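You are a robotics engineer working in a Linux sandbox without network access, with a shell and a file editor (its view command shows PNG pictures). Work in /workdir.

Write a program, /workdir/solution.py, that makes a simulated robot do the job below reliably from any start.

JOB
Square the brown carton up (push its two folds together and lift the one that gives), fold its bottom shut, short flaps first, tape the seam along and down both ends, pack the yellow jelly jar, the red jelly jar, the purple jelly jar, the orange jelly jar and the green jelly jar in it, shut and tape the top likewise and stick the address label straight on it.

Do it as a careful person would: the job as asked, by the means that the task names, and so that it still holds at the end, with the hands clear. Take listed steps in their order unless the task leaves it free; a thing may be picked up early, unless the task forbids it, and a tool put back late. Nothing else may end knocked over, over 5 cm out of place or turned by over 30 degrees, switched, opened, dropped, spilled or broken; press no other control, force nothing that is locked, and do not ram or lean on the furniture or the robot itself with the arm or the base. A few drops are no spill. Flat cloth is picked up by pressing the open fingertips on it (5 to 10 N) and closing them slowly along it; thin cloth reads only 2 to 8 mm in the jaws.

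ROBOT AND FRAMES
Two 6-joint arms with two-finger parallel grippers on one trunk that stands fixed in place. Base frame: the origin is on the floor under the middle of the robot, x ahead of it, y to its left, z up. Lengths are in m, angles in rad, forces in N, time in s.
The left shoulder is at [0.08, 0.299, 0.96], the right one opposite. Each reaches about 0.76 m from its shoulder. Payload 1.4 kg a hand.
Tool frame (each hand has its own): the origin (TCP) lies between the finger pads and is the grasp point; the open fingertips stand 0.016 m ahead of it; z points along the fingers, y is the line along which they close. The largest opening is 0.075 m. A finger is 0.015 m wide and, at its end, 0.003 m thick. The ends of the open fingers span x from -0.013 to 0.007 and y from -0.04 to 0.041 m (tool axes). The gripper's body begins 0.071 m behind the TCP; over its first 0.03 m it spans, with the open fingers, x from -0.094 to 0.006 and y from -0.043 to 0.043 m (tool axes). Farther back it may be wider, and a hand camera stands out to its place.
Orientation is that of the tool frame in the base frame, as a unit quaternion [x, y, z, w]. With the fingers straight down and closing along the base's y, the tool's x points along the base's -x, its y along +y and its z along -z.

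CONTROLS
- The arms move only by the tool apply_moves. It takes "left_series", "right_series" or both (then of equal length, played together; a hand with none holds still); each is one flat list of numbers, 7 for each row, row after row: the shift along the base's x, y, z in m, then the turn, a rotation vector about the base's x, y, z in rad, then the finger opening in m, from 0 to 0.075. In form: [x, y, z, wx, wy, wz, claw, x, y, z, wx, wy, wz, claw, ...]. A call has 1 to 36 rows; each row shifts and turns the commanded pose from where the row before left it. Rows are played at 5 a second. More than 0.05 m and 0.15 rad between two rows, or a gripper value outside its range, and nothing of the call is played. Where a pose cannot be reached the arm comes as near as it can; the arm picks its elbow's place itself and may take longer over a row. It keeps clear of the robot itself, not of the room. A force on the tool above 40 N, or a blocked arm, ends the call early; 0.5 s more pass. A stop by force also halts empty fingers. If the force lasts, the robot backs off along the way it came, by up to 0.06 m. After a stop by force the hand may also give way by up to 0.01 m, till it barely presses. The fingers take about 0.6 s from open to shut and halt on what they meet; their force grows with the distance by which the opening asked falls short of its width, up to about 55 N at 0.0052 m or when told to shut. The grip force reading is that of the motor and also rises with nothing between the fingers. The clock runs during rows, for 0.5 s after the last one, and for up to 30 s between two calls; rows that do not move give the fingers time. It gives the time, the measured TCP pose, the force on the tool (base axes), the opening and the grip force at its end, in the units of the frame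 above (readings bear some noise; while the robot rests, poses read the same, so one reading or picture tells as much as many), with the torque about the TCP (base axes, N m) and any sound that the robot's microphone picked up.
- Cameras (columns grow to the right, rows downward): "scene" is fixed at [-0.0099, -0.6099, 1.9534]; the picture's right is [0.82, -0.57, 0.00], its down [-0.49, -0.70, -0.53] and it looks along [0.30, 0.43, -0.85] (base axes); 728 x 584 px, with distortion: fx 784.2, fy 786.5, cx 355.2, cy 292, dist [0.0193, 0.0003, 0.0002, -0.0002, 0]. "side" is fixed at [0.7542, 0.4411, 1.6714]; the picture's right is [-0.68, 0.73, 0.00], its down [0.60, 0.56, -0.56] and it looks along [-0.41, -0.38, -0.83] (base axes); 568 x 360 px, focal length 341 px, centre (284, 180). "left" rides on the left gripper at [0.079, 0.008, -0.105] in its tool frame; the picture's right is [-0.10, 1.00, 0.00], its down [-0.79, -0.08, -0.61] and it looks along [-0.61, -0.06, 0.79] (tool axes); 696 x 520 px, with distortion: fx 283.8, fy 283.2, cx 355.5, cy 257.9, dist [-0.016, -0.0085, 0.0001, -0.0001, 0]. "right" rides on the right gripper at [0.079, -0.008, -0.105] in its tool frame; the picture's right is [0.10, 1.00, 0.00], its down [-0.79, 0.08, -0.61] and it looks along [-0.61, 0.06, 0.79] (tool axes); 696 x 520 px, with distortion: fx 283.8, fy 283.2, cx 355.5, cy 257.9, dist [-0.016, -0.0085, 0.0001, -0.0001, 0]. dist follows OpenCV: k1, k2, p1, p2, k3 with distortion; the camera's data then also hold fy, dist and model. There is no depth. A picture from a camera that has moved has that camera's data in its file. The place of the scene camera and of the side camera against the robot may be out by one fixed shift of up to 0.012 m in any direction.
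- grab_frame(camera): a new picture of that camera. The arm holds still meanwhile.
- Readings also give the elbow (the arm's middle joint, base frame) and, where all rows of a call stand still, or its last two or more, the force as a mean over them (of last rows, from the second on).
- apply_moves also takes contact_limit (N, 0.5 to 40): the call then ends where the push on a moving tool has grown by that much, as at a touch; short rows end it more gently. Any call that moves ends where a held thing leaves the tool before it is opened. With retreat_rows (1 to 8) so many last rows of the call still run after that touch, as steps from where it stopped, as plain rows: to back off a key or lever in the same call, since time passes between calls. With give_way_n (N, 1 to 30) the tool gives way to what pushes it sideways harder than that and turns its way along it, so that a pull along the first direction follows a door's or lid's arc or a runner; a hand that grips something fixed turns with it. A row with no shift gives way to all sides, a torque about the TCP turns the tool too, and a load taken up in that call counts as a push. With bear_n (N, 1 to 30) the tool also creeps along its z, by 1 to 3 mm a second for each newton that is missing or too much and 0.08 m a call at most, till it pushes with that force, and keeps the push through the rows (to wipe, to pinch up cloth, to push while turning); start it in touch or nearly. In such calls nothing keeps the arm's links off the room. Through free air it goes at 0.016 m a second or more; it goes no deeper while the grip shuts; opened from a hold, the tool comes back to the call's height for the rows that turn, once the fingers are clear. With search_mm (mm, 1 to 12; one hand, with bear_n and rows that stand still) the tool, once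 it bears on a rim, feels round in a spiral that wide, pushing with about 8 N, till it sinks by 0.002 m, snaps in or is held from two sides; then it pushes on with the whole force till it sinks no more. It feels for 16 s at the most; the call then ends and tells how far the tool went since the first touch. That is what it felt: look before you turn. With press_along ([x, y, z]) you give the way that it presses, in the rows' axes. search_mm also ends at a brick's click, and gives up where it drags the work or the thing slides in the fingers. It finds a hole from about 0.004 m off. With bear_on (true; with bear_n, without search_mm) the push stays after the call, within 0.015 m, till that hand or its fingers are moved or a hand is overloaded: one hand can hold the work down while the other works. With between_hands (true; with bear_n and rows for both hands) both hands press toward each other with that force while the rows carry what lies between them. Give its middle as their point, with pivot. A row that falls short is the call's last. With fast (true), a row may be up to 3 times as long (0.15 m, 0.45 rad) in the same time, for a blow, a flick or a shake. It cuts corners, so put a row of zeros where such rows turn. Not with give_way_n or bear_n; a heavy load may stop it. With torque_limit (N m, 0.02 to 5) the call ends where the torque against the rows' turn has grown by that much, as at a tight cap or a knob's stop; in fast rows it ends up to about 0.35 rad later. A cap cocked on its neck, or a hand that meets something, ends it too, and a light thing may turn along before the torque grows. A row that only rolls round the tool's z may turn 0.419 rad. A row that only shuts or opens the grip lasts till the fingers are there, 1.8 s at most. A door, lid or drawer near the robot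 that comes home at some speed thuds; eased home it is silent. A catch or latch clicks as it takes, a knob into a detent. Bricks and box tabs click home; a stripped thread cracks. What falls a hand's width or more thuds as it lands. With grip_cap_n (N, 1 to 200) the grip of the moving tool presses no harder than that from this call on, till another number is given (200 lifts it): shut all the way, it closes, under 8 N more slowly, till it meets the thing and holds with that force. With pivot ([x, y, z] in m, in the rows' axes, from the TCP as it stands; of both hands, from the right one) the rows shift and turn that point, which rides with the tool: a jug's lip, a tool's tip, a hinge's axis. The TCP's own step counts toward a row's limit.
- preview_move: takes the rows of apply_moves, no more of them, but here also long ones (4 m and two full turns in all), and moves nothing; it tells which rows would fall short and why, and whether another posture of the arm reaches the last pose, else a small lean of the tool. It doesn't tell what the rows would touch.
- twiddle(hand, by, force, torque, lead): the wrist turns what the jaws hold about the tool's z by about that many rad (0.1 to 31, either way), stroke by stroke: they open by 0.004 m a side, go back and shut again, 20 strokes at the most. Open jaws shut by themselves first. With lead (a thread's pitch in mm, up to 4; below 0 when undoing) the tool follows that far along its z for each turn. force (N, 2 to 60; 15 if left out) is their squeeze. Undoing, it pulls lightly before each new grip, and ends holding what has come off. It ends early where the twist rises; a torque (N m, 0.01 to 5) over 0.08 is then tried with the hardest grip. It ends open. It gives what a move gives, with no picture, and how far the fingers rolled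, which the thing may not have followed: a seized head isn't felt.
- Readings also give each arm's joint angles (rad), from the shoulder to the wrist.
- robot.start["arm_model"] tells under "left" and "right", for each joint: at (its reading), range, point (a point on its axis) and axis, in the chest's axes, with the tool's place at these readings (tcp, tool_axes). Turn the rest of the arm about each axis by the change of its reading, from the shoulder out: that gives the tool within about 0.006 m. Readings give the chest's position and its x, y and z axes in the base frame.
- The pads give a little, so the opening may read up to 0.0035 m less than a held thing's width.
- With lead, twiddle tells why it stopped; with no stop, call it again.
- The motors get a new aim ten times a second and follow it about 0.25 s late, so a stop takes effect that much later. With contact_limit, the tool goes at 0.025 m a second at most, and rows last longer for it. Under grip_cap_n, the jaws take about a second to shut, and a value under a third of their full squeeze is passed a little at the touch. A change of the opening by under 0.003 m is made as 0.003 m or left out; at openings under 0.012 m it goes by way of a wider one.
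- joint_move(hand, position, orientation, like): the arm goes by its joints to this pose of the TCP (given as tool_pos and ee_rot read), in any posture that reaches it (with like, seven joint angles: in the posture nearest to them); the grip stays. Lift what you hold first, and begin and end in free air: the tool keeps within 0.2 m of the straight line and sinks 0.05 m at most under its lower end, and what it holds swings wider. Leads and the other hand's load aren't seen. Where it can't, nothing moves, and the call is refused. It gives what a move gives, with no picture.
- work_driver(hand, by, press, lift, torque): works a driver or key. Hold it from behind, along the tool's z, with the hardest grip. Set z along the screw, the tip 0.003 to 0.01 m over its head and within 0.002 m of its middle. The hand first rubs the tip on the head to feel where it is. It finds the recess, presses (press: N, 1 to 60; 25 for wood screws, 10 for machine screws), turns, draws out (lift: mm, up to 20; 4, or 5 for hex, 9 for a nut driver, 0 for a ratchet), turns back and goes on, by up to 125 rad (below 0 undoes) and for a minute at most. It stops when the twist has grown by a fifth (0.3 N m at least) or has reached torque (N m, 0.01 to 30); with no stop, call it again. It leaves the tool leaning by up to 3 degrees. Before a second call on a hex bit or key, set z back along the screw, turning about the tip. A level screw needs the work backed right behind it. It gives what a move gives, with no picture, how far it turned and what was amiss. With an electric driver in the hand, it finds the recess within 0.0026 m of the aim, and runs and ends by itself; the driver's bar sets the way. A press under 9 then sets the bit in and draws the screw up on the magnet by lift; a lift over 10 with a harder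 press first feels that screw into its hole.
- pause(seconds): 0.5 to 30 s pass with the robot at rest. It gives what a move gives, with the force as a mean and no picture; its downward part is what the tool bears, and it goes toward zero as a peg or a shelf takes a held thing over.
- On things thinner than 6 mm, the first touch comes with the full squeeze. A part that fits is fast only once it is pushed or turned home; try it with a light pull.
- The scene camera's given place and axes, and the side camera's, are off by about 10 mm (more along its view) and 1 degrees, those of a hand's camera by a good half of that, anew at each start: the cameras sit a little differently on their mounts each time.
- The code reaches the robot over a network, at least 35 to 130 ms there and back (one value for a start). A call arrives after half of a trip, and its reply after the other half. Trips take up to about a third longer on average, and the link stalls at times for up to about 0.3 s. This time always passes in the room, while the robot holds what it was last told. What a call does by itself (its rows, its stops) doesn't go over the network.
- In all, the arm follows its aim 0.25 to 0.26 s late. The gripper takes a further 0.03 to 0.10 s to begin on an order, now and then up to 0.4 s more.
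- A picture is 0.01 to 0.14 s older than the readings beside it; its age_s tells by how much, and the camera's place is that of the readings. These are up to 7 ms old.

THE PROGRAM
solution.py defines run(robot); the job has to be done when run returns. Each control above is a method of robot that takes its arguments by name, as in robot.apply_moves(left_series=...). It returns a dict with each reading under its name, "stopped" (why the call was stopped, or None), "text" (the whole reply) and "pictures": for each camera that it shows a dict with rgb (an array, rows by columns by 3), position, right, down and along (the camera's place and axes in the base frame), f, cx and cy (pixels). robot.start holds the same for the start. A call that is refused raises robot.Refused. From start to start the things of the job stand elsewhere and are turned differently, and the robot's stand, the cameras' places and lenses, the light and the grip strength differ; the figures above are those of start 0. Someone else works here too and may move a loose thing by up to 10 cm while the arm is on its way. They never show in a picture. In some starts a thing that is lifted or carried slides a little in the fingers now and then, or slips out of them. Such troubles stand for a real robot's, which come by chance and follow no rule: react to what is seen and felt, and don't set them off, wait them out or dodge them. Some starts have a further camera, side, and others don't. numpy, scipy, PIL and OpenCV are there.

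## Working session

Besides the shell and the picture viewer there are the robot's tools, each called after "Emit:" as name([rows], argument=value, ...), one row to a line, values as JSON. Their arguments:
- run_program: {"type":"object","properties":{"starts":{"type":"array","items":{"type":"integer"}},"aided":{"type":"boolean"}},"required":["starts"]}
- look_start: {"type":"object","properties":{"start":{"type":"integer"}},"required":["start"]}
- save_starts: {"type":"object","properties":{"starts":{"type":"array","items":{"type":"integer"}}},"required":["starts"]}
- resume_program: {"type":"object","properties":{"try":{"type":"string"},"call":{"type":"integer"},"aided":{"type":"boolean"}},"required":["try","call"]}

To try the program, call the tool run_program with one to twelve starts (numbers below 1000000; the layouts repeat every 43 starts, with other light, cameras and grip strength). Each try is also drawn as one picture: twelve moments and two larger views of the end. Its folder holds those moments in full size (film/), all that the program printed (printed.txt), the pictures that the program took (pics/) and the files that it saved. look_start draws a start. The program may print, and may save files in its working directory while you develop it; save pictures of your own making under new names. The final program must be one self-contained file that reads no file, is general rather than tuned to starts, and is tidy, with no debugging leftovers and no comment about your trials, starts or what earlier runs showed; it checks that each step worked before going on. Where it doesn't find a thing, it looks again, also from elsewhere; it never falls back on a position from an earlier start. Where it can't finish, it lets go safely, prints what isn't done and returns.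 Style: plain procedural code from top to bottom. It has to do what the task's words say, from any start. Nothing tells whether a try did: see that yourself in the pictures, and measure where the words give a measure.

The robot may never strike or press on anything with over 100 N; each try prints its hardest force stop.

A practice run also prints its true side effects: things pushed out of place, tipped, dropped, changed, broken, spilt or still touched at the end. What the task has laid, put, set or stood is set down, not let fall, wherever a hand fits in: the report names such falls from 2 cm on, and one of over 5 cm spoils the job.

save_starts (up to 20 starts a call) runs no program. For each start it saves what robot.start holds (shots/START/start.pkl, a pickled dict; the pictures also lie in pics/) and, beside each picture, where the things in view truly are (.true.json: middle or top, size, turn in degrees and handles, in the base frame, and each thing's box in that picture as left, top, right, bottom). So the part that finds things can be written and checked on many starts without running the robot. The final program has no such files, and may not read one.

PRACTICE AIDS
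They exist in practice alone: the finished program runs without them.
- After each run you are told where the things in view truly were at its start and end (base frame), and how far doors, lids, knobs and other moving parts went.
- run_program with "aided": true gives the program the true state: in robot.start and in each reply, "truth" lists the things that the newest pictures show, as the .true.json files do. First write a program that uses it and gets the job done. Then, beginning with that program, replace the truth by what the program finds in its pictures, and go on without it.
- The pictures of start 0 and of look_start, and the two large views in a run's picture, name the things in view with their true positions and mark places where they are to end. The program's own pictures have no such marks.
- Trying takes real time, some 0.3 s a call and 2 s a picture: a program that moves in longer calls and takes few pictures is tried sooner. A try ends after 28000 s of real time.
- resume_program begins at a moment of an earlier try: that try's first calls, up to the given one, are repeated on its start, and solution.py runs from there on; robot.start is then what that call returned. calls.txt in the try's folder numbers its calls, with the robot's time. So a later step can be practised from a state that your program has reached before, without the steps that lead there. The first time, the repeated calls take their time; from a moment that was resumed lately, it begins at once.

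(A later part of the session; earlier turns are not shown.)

```bash
cd /workdir && wc -l src/* && cat src/a_base.py src/b_motion.py src/c_room.py
```

```text
   247 src/a_base.py
   296 src/b_motion.py
   105 src/c_room.py
    37 src/d_carton.py
   174 src/e_see.py
   191 src/f_find.py
    59 src/g_plan.py
    81 src/h_look.py
   206 src/i_open.py
   237 src/j_close.py
    82 src/k_carry.py
   249 src/l_tape.py
    37 src/m_turn.py
   154 src/n_jars.py
    79 src/o_label.py
   162 src/p_job.py
  2396 total
from contextlib import suppress
from types import SimpleNamespace

import cv2
import numpy as np
from scipy import ndimage
from scipy.linalg import block_diag
from scipy.optimize import least_squares
from scipy.sparse import coo_matrix
from scipy.sparse.csgraph import connected_components
from scipy.spatial.distance import cdist
from scipy.spatial.transform import Rotation

LEFT, RIGHT, SCENE = "left", "right", "scene"
HANDS = (LEFT, RIGHT)
SIDE, OTHER = {LEFT: 1.0, RIGHT: -1.0}, {LEFT: RIGHT, RIGHT: LEFT}
EX, EY, EZ = np.eye(3)
rad = np.radians


# ---------------------------------------------------------------- small geometry

def vec(*values):
    return np.array(values, float)


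def unit(v):
    return np.asarray(v, float) / np.linalg.norm(v)


def turn(rotvec):
    return Rotation.from_rotvec(rotvec).as_matrix()


def rotvec(R):
    return Rotation.from_matrix(R).as_rotvec()


def rot_x(a):
    c, s = np.cos(a), np.sin(a)
    return np.array([[1, 0, 0], [0, c, -s], [0, s, c]])


def rot_y(a):
    c, s = np.cos(a), np.sin(a)
    return np.array([[c, 0, s], [0, 1, 0], [-s, 0, c]])


def rot_z(a):
    c, s = np.cos(a), np.sin(a)
    return np.array([[c, -s, 0], [s, c, 0], [0, 0, 1]])


def yaw_of(R):
    return np.degrees(np.arctan2(R[1, 0], R[0, 0]))


def tool_axes(z, x):
    """Tool orientation with the fingers along z and the camera's side toward x."""
    z = unit(z)
    x = unit(np.asarray(x, float) - z * np.dot(x, z))
    return np.column_stack([x, np.cross(z, x), z])


def pointing(yaw=0.0, tilt=0.0, roll=0.0):
    """Fingers down, tilted outward along the heading yaw, then rolled (degrees)."""
    return rot_z(rad(yaw)) @ rot_y(-rad(tilt)) @ np.diag([-1.0, 1.0, -1.0]) @ rot_z(-rad(roll))


# ---------------------------------------------------------------- arm kinematics
# Joints: base yaw, shoulder, elbow, wrist pitch, wrist yaw, roll.

ARM_BASE = {LEFT: vec(0.06, 0.3, 0.96), RIGHT: vec(0.06, -0.3, 0.96)}
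SHOULDER, UPPER_ARM, FOREARM, WRIST = 0.02, 0.264, vec(0.245, 0, 0.06), 0.074
WRIST_TO_TCP = vec(0.044, 0, 0.1663)
TOOL_AT_ZERO = rot_y(np.pi / 2)
JOINT_LOW = vec(-2.5, -1.536, 0.035, -1.536, -1.536, -2.059)
JOINT_HIGH = vec(2.5, 2.059, 3.054, 1.536, 1.536, 2.059)
BACKLASH = rad([0.135, 0, 0, 0, 0.03, 0.035])
STIFFNESS, LEVERS = vec(80, 80, 80, 10, 10, 10), vec(0.6, 0.6, 0.55, 0.26, 0.19, 0.08)
FLEX = rad([0.03, 0.03, 0.025, 0.25, 0.65, 0.3])
MOST_GIVE = 0.095
WIDE, TIP, NO_PUSH, NO_LOAD = 0.075, vec(0, 0, 0.016), np.zeros(6), (0.0, np.zeros(3))


def links(hand, q):
    """Shoulder, elbow and wrist with the axes of the links that follow them, then the tool's pose."""
    A = rot_z(q[0])
    shoulder, upper = ARM_BASE[hand] + A[:, 0] * SHOULDER, A @ rot_y(q[1])
    elbow, fore = shoulder + upper[:, 2] * UPPER_ARM, upper @ rot_y(q[2] - np.pi / 2)
    wrist, last = elbow + fore @ FOREARM, fore @ rot_y(q[3])
    R = last @ rot_z(q[4]) @ rot_x(q[5]) @ TOOL_AT_ZERO
    return (shoulder, upper), (elbow, fore), (wrist, last), (wrist + last[:, 0] * WRIST + R @ WRIST_TO_TCP, R)


def forward(hand, q):
    return links(hand, q)[3]


def inverse(hand, p, R):
    """Joint angles for a pose, and by how much the arm could still stretch."""
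    w = p - R @ WRIST_TO_TCP - ARM_BASE[hand]
    yaw = np.arctan2(w[1], w[0])
    M = rot_z(-yaw) @ R @ TOOL_AT_ZERO.T
    side = np.arcsin(np.clip(M[1, 0], -1, 1))
    pitch = (np.arctan2(-M[2, 0], M[0, 0]) + np.pi / 2) % (2 * np.pi) - np.pi / 2
    N = (rot_y(pitch) @ rot_z(side)).T @ M
    out = np.hypot(w[0], w[1]) - WRIST * np.cos(pitch) - SHOULDER
    up = w[2] + WRIST * np.sin(pitch)
    a, b, d = UPPER_ARM, np.linalg.norm(FOREARM), np.hypot(out, up)
    shoulder = np.pi / 2 - np.arctan2(up, out) - np.arccos(np.clip((a * a + d * d - b * b) / (2 * a * d), -1, 1))
    elbow = np.arccos(np.clip((d * d - a * a - b * b) / (2 * a * b), -1, 1)) + np.arctan2(FOREARM[2], FOREARM[0])
    q = vec(yaw, shoulder, elbow, pitch - shoulder - elbow + np.pi / 2, side, np.arctan2(N[2, 1], N[1, 1]))
    return q, a + b - d


def joint_readings(hand, reply):
    j, s = reply[hand + "_joint angles"], SIDE[hand]
    return vec(-s * j[0], j[1], j[3], j[4], s * (j[5] - np.pi / 2), -s * j[6])


def sag(q):
    """How far the links hang behind their motors under the arm's own weight."""
    forearm = q[1] + q[2] - np.pi / 2
    pitch = forearm + q[3]
    on_yaw = -0.48 * np.sin(pitch) * np.sin(q[4])
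    on_pitch = np.cos(pitch) * (1.14 + 0.48 * np.cos(q[4]))
    on_elbow = on_pitch + 20.3 * (rot_y(forearm) @ FOREARM)[0]
    on_shoulder = on_elbow + 8.5 * np.sin(q[1])
    return rad([0, 0.3 + 0.03 * on_shoulder, 0.15 + 0.025 * on_elbow, 0.25 * on_pitch + 0.15 * np.tanh(on_pitch / 0.03),
                0.65 * on_yaw + 0.06 * np.tanh(on_yaw / 0.03), 0])


# ---------------------------------------------------------------- cameras

def lens(picture):
    K = np.array([[picture["f"], 0, picture["cx"]], [0, picture.get("fy", picture["f"]), picture["cy"]], [0, 0, 1]])
    return K, np.array(picture.get("dist", np.zeros(5)), float)


def camera_axes(picture):
    return Rotation.from_matrix(np.column_stack([picture["right"], picture["down"], picture["along"]])).as_matrix()


def normalised(picture, pixels):
    K, dist = lens(picture)
    xy = cv2.undistortPoints(np.asarray(pixels, float).reshape(-1, 1, 2), K, dist).reshape(-1, 2)
    return np.column_stack([xy, np.ones(len(xy))])


def features(picture):
    grey = cv2.createCLAHE(2.0, (6, 6)).apply(cv2.cvtColor(picture["rgb"], cv2.COLOR_RGB2GRAY))
    mask = np.full(grey.shape, 255, np.uint8)
    fingers = np.array([[-105, -55], [-55, -55], [-60, 100], [50, 100], [45, -55], [95, -55],
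                        [235, 110], [205, 400], [-235, 400], [-255, 110]])
    cv2.fillPoly(mask, [(fingers * picture["f"] / 284 + [picture["cx"], picture["cy"]]).astype(np.int32)], 0)
    points, descriptors = cv2.SIFT_create(1800, contrastThreshold=0.02).detectAndCompute(grey, mask)
    if len(points) < 10:
        return np.zeros((0, 3)), np.zeros((0, 128), np.float32)
    return normalised(picture, [k.pt for k in points]), np.sqrt(descriptors / descriptors.sum(1, keepdims=True))


def matches(a, b):
    """Index pairs of the features that two pictures share and that fit one rigid motion."""
    if min(len(a[0]), len(b[0])) < 10:
        return []
    likeness = a[1] @ b[1].T
    rows, best = np.arange(len(likeness)), likeness.argmax(1)
    mutual = likeness.argmax(0)[best] == rows
    first = likeness[rows, best].copy()
    likeness[rows, best] = 0
    keep = np.flatnonzero(mutual & (1 - first < 0.6 * (1 - likeness.max(1))))
    if len(keep) < 15:
        return []
    _, fits = cv2.findEssentialMat(a[0][keep, :2], b[0][best[keep], :2], np.eye(3), cv2.RANSAC, 0.999, 0.003, 400)
    if fits is None or fits.sum() < 12:
        return []
    return [(k, best[k]) for k in keep[fits[:, 0] > 0]]


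def tracks(views):
    """For each feature seen in several views: its ray in each view, and which views show it."""
    found = [features(v) for v in views]
    first = np.cumsum([0] + [len(f[0]) for f in found])
    links = np.array([(first[i] + a, first[j] + b) for i in range(len(views)) for j in range(i)
                      for a, b in matches(found[i], found[j])], int).reshape(-1, 2)
    count, track = connected_components(coo_matrix((np.ones(len(links)), links.T), (first[-1], first[-1])), False)
    view = np.repeat(np.arange(len(views)), np.diff(first))
    rays, seen = np.ones((count, len(views), 3)), np.zeros((count, len(views)), int)
    rays[track, view] = np.vstack([f[0] for f in found])
    np.add.at(seen, (track, view), 1)
    keep = (seen.max(1) == 1) & (seen.sum(1) >= 2)
    return rays[keep], seen[keep] > 0


def hand_camera_pose(view, errors):
    """True place and axes of a hand's camera, given that arm's twelve errors."""
    q = view["joints"]
    p, R = forward(view["hand"], q + sag(q) + view["slack"] + errors[:6])
    return p + R @ (view["mount"][0] + errors[6:9]), R @ turn(errors[9:12]) @ view["mount"][1]


def solve_errors(views):
    """Bundle adjustment: the joint offsets and camera mounts under which all shared features line up."""
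    n = len(views)
    rays, seen = tracks(views)
    spread = np.r_[np.tile(np.r_[rad([2, 0.2, 0.2, 4, 4, 3]), [0.004] * 3, rad([0.5] * 3)], 2),
                   np.tile([0.0003] * 3 + [0.001] * 3, n)]

    def poses(x):
        out = [hand_camera_pose(v, x[:12] if v["hand"] == LEFT else x[12:24]) for v in views]
        own = x[24:].reshape(n, 6)
        return np.array([c for c, _ in out]) + own[:, :3], turn(own[:, 3:]) @ np.array([A for _, A in out])

    x = np.zeros(len(spread))
    for step, scale in enumerate(np.repeat([20, 8, 3, 1.5, 1.0, 0.7, 0.7], 4)):
        place, axes = poses(x)
        if step <= 16 and step % 4 == 0:
            d = np.einsum("nij,pnj->pni", axes, rays / np.linalg.norm(rays, axis=2, keepdims=True))
            across = (np.eye(3) - d[..., None] * d[..., None, :]) * seen[..., None, None]
            points = np.linalg.solve(across.sum(1) + 1e-9 * np.eye(3), (across @ place[..., None]).sum(1))[..., 0]
        offset = points[:, None] - place
        local = np.einsum("nji,pnj->pni", axes, offset)
        depth = np.maximum(local[..., 2:], 0.05)
        miss = 284 * (local[..., :2] / depth - rays[..., :2])
        size = np.linalg.norm(miss, axis=2)
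        ahead = ~(seen & (local[..., 2] < 0.08)).any(1, keepdims=True)
        w = seen * ahead / np.hypot(scale, size)
        by_point = 284 * (w[..., None] / depth)[..., None] * (
            axes.transpose(0, 2, 1)[:, :2] - (local[..., :2] / depth)[..., None] * axes[:, None, :, 2])
        by_pose = np.concatenate([-by_point, np.cross(by_point, offset[:, :, None])], 3)
        miss *= w[..., None]
        slack = np.linalg.inv(np.einsum("pnki,pnkj->pij", by_point, by_point) + 0.25 * np.eye(3))
        shared = np.einsum("pnki,pnkj->pnij", by_pose, by_point).reshape(len(rays), 6 * n, 3)
        pull = np.einsum("pnki,pnk->pi", by_point, miss)
        H = block_diag(*np.einsum("pnki,pnkj->nij", by_pose, by_pose)) - np.tensordot(shared @ slack, shared, ([0, 2], [0, 2]))
        g = np.einsum("pnki,pnk->ni", by_pose, miss).ravel() - np.einsum("pai,pi->a", shared @ slack, pull)
        chain = np.eye(6 * n, len(x), 24)
        for k in range(24):
            p, A = poses(x + 1e-5 * (np.arange(len(x)) == k))
            chain[:, k] = np.column_stack([p - place, rotvec(A @ axes.transpose(0, 2, 1))]).ravel() / 1e-5
        H = chain.T @ H @ chain + np.diag(spread ** -2)
        dx = -np.linalg.solve(H, chain.T @ g + x / spread ** 2)
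        x += dx
        points -= np.einsum("pij,pj->pi", slack, pull + np.einsum("pai,a->pi", shared, chain @ dx))
    fits = seen & ahead & (size < 1.0)
    return {LEFT: x[:12], RIGHT: x[12:24]}, np.linalg.inv(H)[:24, :24], points[fits.sum(1) >= 3]


# ---------------------------------------------------------------- moving the arms
# Poses are given as they truly are; the arm's errors are taken out on the way to the robot.

S = SimpleNamespace()


class Trouble(Exception):
    """A step did not work."""


def begin(robot):
    S.robot, S.reply, S.box, S.things = robot, robot.start, None, {}
    S.errors = {LEFT: np.zeros(12), RIGHT: np.zeros(12), SCENE: np.zeros(6)}
    S.joints = {h: joint_readings(h, S.reply) for h in HANDS}
    S.slack = {h: np.zeros(6) for h in HANDS}
    S.trim = {h: np.zeros(6) for h in HANDS}
    S.load = {h: NO_LOAD for h in HANDS}
    S.held = {h: balls() for h in HANDS}
    S.grip = {h: None for h in HANDS}
    S.adrift, S.swaying, S.heard, S.taken_from = set(), False, "", {}
    S.packed, S.untaped, S.tape_holds = {h: [] for h in HANDS}, set(HANDS), False
    S.aim = {h: (None, None, WIDE, NO_PUSH) for h in HANDS}
    S.command = {h: read_pose(h) for h in HANDS}
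    S.aim = {h: (*where(h), min(opening(h), WIDE), NO_PUSH) for h in HANDS}


def call(name, **arguments):
    if name == "grab_frame" and S.swaying:
        call("pause", seconds=0.5)
    try:
        reply = getattr(S.robot, name)(**arguments)
    except S.robot.Refused as refusal:
        raise Trouble(f"the robot refused a call ({refusal})")
    S.swaying = name in ("apply_moves", "joint_move")
    S.heard += str(reply.get("heard", ""))
    S.reply = {**S.reply, **reply} if name == "grab_frame" else reply
    for h in HANDS:
        q = joint_readings(h, S.reply)
        S.slack[h] = np.clip(S.slack[h] - (q - S.joints[h]), -BACKLASH, BACKLASH)
        S.joints[h] = q
    return reply


def read_pose(hand):
    return np.array(S.reply[hand + "_tool_pos"]), Rotation.from_quat(S.reply[hand + "_ee_rot"]).as_matrix()


def where(hand):
    q = S.joints[hand]
    return forward(hand, q + sag(q) + S.slack[hand] + S.errors[hand][:6] - FLEX * torques(hand, q, S.aim[hand][3]))


def opening(hand):
    return S.reply[hand + "_opening"]


def holds(hand, least, most):
    return least < opening(hand) < most and S.reply[hand + "_gripper_force"] > 10


def holds_flap(hand):
    return holds(hand, 0.001, 0.007)


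def busy(hand):
    return S.grip[hand] or S.aim[hand][3].any() or holds_flap(hand)


def force(hand):
    return np.array(S.reply.get(hand + "_mean force", S.reply[hand + "_ft_force"]))


def motor_angles(hand, p, R):
    q, stretch = inverse(hand, p, R)
    return q - sag(q) - S.errors[hand][:6], stretch


def reserve(hand, p, R):
    """Least distance of any joint from its limit at this pose; below zero it is out of reach."""
    q, stretch = motor_angles(hand, p, R)
    return min((q - JOINT_LOW).min(), (JOINT_HIGH - q).min(), 8 * stretch)


def reachable(hand, waypoint):
    """The waypoint, turned about the fingertips or the held thing as far as the joints' limits need it."""
    p, R, *rest = waypoint
    if reserve(hand, p, R) > 0.03:
        return waypoint
    spot = S.grip[hand].p if S.grip[hand] else TIP
    low, high = np.maximum(JOINT_LOW + 0.04, (-3, -3, 0.54, -3, -3, -3)), JOINT_HIGH - 0.04

    def reached(q):
        return forward(hand, q + sag(q) + S.errors[hand][:6])

    def shortfall(q):
        place, axes = reached(q)
        return np.r_[place - p + (axes - R) @ spot, 0.01 * rotvec(axes @ R.T)]

    best = least_squares(shortfall, np.clip(motor_angles(hand, p, R)[0], low, high), bounds=(low, high))
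    if np.linalg.norm(best.fun) > 0.012:
        raise Trouble(f"a place is out of the {hand} arm's reach")
    return *reached(best.x), *rest


def jacobian(hand, q):
    """Motion of the fingertips and turn of the hand per joint."""
    p, R = forward(hand, q)
    moved = [forward(hand, q + 1e-5 * d) for d in np.eye(6)]
    return np.column_stack([np.r_[p1 - p + (R1 - R) @ TIP, rotvec(R1 @ R.T)] for p1, R1 in moved]) / 1e-5


def torques(hand, q, push):
    """What the joints exert to push with the fingertips and to bear the hand's load."""
    weight, middle = S.load[hand]
    lever = forward(hand, q)[1] @ (middle - TIP)
    return jacobian(hand, q).T @ (push + weight * np.r_[EZ, np.cross(lever, EZ)])


def command_for(hand, p, R, push):
    """The pose to command so that the soft arm rests at p, R while it exerts push."""
    q = motor_angles(hand, p, R)[0]
    if push.any() or S.load[hand][0]:
        give = torques(hand, q, push) * (1 / STIFFNESS + FLEX)
        q = q + give / max(1, np.linalg.norm(jacobian(hand, q)[:3] @ give) / MOST_GIVE)
    return forward(hand, np.clip(q + S.trim[hand], JOINT_LOW, JOINT_HIGH))


def pose(hand, p=None, R=None, claw=None, push=None):
    """A waypoint; what is left out stays as the hand is aimed now."""
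    if push is not None and len(push) == 3:
        push = np.r_[push, 0, 0, 0]
    return tuple(old if new is None else new for old, new in zip(S.aim[hand], (p, R, claw, push)))


def blend(a, b, share):
    return a[0] + share * (b[0] - a[0]), turn(share * rotvec(b[1] @ a[1].T)) @ a[1]


def between(a, b, share):
    return *blend(a, b, share), b[2], a[3] + share * (b[3] - a[3])


def rows_along(paths, speed):
    """Rows for hands that pass their waypoints together, at speed m/s."""
    rows, last = {h: [] for h in paths}, {h: S.aim[h] for h in paths}
    for k in range(max(map(len, paths.values()))):
        goal = {h: reachable(h, path[min(k, len(path) - 1)]) for h, path in paths.items()}
        count = max(max(np.linalg.norm(goal[h][0] - last[h][0]) / (speed / 5), np.linalg.norm(goal[h][3] - last[h][3]) / 3,
                        np.linalg.norm(rotvec(goal[h][1] @ last[h][1].T)) / min(0.13, 0.05 + speed / 2)) for h in paths)
        count = max(1, int(np.ceil(count - 1e-6)))
        for h in paths:
            rows[h] += [between(last[h], goal[h], (i + 1) / count) for i in range(count)]
        last = goal
    return rows


def aim_here(hand):
    """Aims the hand where it is, and gives the command that keeps it there."""
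    S.trim[hand], S.aim[hand] = np.zeros(6), (*where(hand), S.aim[hand][2], NO_PUSH)
    return command_for(hand, *S.aim[hand][:2], NO_PUSH)


def play(rows):
    for first in range(0, len(next(iter(rows.values()))), 36):
        series, commands = {}, {}
        for h in rows:
            commands[h], numbers = [S.command[h]], []
            for p, R, claw, push in rows[h][first:first + 36]:
                (p0, R0), (p1, R1) = commands[h][-1], command_for(h, p, R, push)
                share = 1 / max(1, np.linalg.norm(p1 - p0) / 0.049, np.linalg.norm(rotvec(R1 @ R0.T)) / 0.148)
                shift, spin = share * (p1 - p0), share * rotvec(R1 @ R0.T)
                commands[h].append((p0 + shift, turn(spin) @ R0))
                numbers += [*shift, *spin, np.clip(claw, 0, WIDE)]
            series[h + "_series"] = [float(v) for v in numbers]
        stopped = call("apply_moves", **series)["stopped"]
        for h in rows:
            S.command[h], S.aim[h] = commands[h][-1], rows[h][:first + 36][-1]
            if any(key.startswith(h + " hand out of reach") for key in S.reply):
                S.adrift.add(h)
                stopped = stopped or (off_aim(h) > 0.025 and "out of reach")
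        if stopped:
            for h in HANDS:
                S.adrift.add(h)
                S.command[h] = aim_here(h)
            raise Trouble(f"a move was stopped ({stopped})")


def move_both(paths, speed=0.2):
    play(rows_along(paths, speed))


def together(*steps, speed):
    move_both({h: [step[h] for step in steps] for h in HANDS}, speed)


def move(hand, *path, speed=0.2):
    move_both({hand: path}, speed)


def push_with(hand, push):
    move(hand, pose(hand, push=push))


def shift(hand, by, claw=None, speed=0.2):
    move(hand, pose(hand, S.aim[hand][0] + by, claw=claw), speed=speed)


def miss(hand, in_depth=False):
    """By how much the fingertips and the hand's turn fall short of their aim; along its push only if in_depth."""
    (p, R), (goal, axes, _, push) = where(hand), S.aim[hand]
    short = goal - p + (axes - R) @ TIP
    if push[:3].any() and not in_depth:
        short -= unit(push[:3]) * (short @ unit(push[:3]))
    return np.r_[short, rotvec(axes @ R.T)]


def off_aim(hand, in_depth=False):
    return np.linalg.norm(miss(hand, in_depth) * (1, 1, 1, 0.1, 0.1, 0.1))


def settle(*hands, within=0.0015, most=6, in_depth=False):
    """Nudges the motors, with up to most newtons, until friction and load no longer keep the hands off their aims."""
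    for _ in range(5):
        off = [h for h in hands if off_aim(h, in_depth) > within]
        if not off:
            return
        for h in off:
            J = jacobian(h, S.joints[h])
            trim = S.trim[h] + 0.8 * np.linalg.solve(J.T @ J + 1e-5 * np.eye(6), J.T @ miss(h, in_depth))
            S.trim[h] = trim / max(1, np.max(abs(trim * STIFFNESS) / (most * LEVERS)))
        move_both({h: [S.aim[h]] * 2 for h in off})


def ease(*hands):
    """The hands stay, but push no more."""
    for hand in hands:
        S.trim[hand] = np.zeros(6)
    move_both({h: [pose(h, push=NO_PUSH)] * 2 for h in hands})


def anchor(hand):
    """In free air: makes the robot's commanded pose known again."""
    S.adrift.discard(hand)
    p, R = aim_here(hand)
    with suppress(Trouble):
        call("joint_move", hand=hand, position=p.tolist(), orientation=Rotation.from_matrix(R).as_quat().tolist())
        S.command[hand] = p, R


def look(camera, picture=None):
    """A picture with what is needed to place it."""
    view = dict(picture or call("grab_frame", camera=camera)["pictures"][camera], hand=camera)
    view["smooth"] = cv2.GaussianBlur(view["rgb"].astype(np.float32), (0, 0), 0.7)
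    view["arms"] = np.vstack([pose_balls(h, (*where(h), opening(h))) for h in HANDS if h != camera])
    if camera in HANDS:
        q = S.joints[camera]
        p, R = forward(camera, q)
        view.update(joints=q, slack=S.slack[camera] - FLEX * torques(camera, q, S.aim[camera][3]), claw=opening(camera),
                    mount=(R.T @ (view["position"] - p), R.T @ camera_axes(view)))
    return place_view(view)


def place_view(view):
    errors = S.errors[view["hand"]]
    if view["hand"] in HANDS:
        view["place"], view["axes"] = hand_camera_pose(view, errors)
    else:
        view["place"], view["axes"] = view["position"] + errors[:3], turn(errors[3:]) @ camera_axes(view)
    view["free"] = free_pixels(view)
    return view


# x, y, z of the left hand, its tilt outward, its lean and its roll; the right hand mirrors them.
SURVEY = [(0.29, 0.42, 1.00, -8, 0, -35), (0.29, 0.44, 0.95, 25, -15, 10), (0.43, 0.34, 1.04, 30, -15, -50),
          (0.35, 0.24, 0.95, 35, -35, -90), (0.39, 0.15, 0.97, 10, -30, -70), (0.47, 0.20, 1.02, 27, -5, 80),
          (0.37, 0.27, 0.93, 25, -10, 70), (0.24, 0.23, 0.95, 50, 25, 80), (0.30, 0.22, 1.02, 5, 10, 0)]


def survey_pose(hand, x, y, z, tilt, lean, roll):
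    s = SIDE[hand]
    R = rot_z(np.arctan2(s * (y - 0.3), x - 0.06)) @ rot_y(-rad(tilt)) @ rot_x(rad(s * lean)) @ pointing() @ rot_z(rad(s * roll))
    return vec(x, s * y, z), R, WIDE, NO_PUSH


def calibrate():
    """Looks over the table from many sides and learns the arms' errors from the pictures."""
    views = [look(h, S.robot.start["pictures"][h]) for h in HANDS]
    for entry in SURVEY:
        move_both({h: [survey_pose(h, *entry)] * 2 for h in HANDS})
        views += [look(h) for h in HANDS]
    errors, S.doubt, S.points = solve_errors(views)
    S.errors.update(errors)
    S.aim = {h: (*where(h), WIDE, NO_PUSH) for h in HANDS}
    return [place_view(v) for v in views]


# ---------------------------------------------------------------- keeping clear
# The arms are balls (x, y, z, radius); everything else is boxes (middle, axes, half sizes).

def balls(*rows):
    return np.array(rows, float).reshape(-1, 4)


UPPER_BALLS = balls(*[(0, 0, z, 0.045) for z in (0.09, 0.15, 0.21, 0.264)])
FORE_BALLS = balls(*[(x, 0, 0.06, 0.036) for x in (0.03, 0.08, 0.13, 0.18)])
WRIST_BALLS = balls((0, 0.015, 0, 0.04), (0, -0.015, 0, 0.04), (0.03, 0, 0.06, 0.03), (WRIST, 0, 0.07, 0.04))
PALM_BALLS = balls(*[(x, y, -0.058, 0.02) for x in (-0.01, -0.044, -0.078) for y in (-0.028, 0.028)],
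                   *[(-0.044, 0, z, 0.036) for z in (-0.09, -0.125, -0.16, -0.185)],
                   (0.015, 0, -0.112, 0.012), (0.045, 0, -0.112, 0.012), (0.085, 0.01, -0.112, 0.024), (0.085, -0.01, -0.112, 0.024))
FINGER_BALLS = balls((0, 0.002, 0.011, 0.006), *[(x, 0.006, -0.004, 0.008) for x in (0.001, -0.014, -0.029)],
                     *[(x, 0.01, -0.022, 0.012) for x in (-0.003, -0.027, -0.05)],
                     *[(x, 0.015, -0.039, 0.016) for x in (-0.007, -0.04, -0.074)])
ROBOT_BOXES = [(vec(0, 0, 0.76), np.eye(3), vec(0.15, 0.41, 0.1)), (vec(-0.02, 0, 1.1), np.eye(3), vec(0.1, 0.12, 0.3))]


def placed(group, p, R):
    return np.column_stack([group[:, :3] @ R.T + p, group[:, 3]])


def arm_balls(hand, q, claw):
    finger = FINGER_BALLS + (0, claw / 2, 0, 0)
    tool = np.vstack([PALM_BALLS, finger, finger * (1, -1, 1, 1), S.held[hand]])
    return np.vstack([placed(g, *frame) for g, frame in zip((UPPER_BALLS, FORE_BALLS, WRIST_BALLS, tool), links(hand, q))])


def pose_balls(hand, waypoint):
    return arm_balls(hand, inverse(hand, *waypoint[:2])[0], waypoint[2])


def gaps(group, boxes, others=balls()):
    """For each ball, its distance from the nearest box or other ball."""
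    gap = np.full(group.shape[:-1], 1.0)
    for middle, axes, half in boxes:
        out = abs((group[..., :3] - middle) @ axes) - half
        gap = np.minimum(gap, np.linalg.norm(np.maximum(out, 0), axis=-1) + np.minimum(out.max(-1), 0))
    if len(others):
        apart = cdist(group[..., :3].reshape(-1, 3), others[:, :3]) - others[:, 3]
        gap = np.minimum(gap, apart.min(1).reshape(gap.shape))
    return gap - group[..., 3]


def slab(top, beyond=-1.0):
    return vec(beyond + 1, 0, top - 0.5), np.eye(3), vec(1, 2, 0.5)


def other_arm(hand):
    return pose_balls(OTHER[hand], S.aim[OTHER[hand]])


def steps_between(corners, step):
    return np.vstack([np.linspace(a, b, 2 + int(abs(b - a).max() / step))[1:] for a, b in zip(corners, corners[1:])])


def route(hand, goal):
    """Joint angles of a short way to the goal on which every part of the arm keeps or gains room."""
    def sweep(way):
        """The arm's balls along a way, and their room from the arm's own base and from each group of obstacles."""
        swept = np.array([arm_balls(hand, q, claw) for q in way])
        ahead = np.einsum("nbi,in->nb", swept[..., :2] - ARM_BASE[hand][:2], [np.cos(way[:, 0]), np.sin(way[:, 0])])
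        from_base = np.where(np.arange(swept.shape[1]) < 12, 1, ahead - swept[..., 3] - 0.052)
        return swept[..., :3], np.array([from_base, *(gaps(swept, *group) for group in groups)])

    def cost(vias):
        corners = np.vstack([ends[0], vias, ends[1]])
        swept, room = sweep(steps_between(corners, 0.09))
        away = np.linalg.norm(swept[:, None] - at_ends, axis=3)
        need = np.minimum(0.03, (room_at_ends[:, None] - 0.006 + 0.15 * away).min(2))
        return np.maximum(need - room, 0).max((1, 2)).sum(), abs(np.diff(corners, axis=0)).max(1).sum()

    claw = max(goal[2], S.aim[hand][2])
    ends = np.array([inverse(hand, *w[:2])[0] for w in (S.aim[hand], goal)])
    groups = [([slab(S.table + CLUTTER, 0.26), slab(S.table + 0.3, BACK)], balls()), (ROBOT_BOXES, balls()),
              (carton_boxes(), balls()), ([], other_arm(hand))]
    at_ends, room_at_ends = sweep(ends)
    low, high = JOINT_LOW + 0.15 + S.errors[hand][:6], JOINT_HIGH - 0.15 + S.errors[hand][:6]
    best = np.linspace(*ends, 4)[1:3]
    lack, length = cost(best)
    chance = np.random.default_rng(int(S.reply["time_s"]))
    for attempt in range(1500):
        if (attempt == 0 or attempt > 40) and lack < (0.001 if attempt < 500 else 0.008):
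            break
        change = chance.normal(0, chance.choice([0.04, 0.12, 0.35]), (2, 6)) * chance.integers(0, 2, (2, 6))
        trial = np.clip(best + (change[0] if attempt % 3 == 0 else change), low, high)
        result = cost(trial)
        if 100 * result[0] + result[1] < 100 * lack + length:
            best, (lack, length) = trial, result
    if lack > 0.012:
        raise Trouble(f"no free way for the {hand} arm")
    return np.vstack([ends[0], best, ends[1]])


def travel(hand, goal, speed=0.25):
    """Takes the hand through free air to a pose."""
    if hand in S.adrift:
        anchor(hand)
    way = steps_between(route(hand, reachable(hand, goal)), 0.12)
    S.trim[hand] = np.zeros(6)
    claws = np.where(np.arange(len(way)) < len(way) // 2, max(goal[2], S.aim[hand][2]), goal[2])
    move(hand, *[(*forward(hand, q), claw, NO_PUSH) for q, claw in zip(way, claws)], speed=speed)
```

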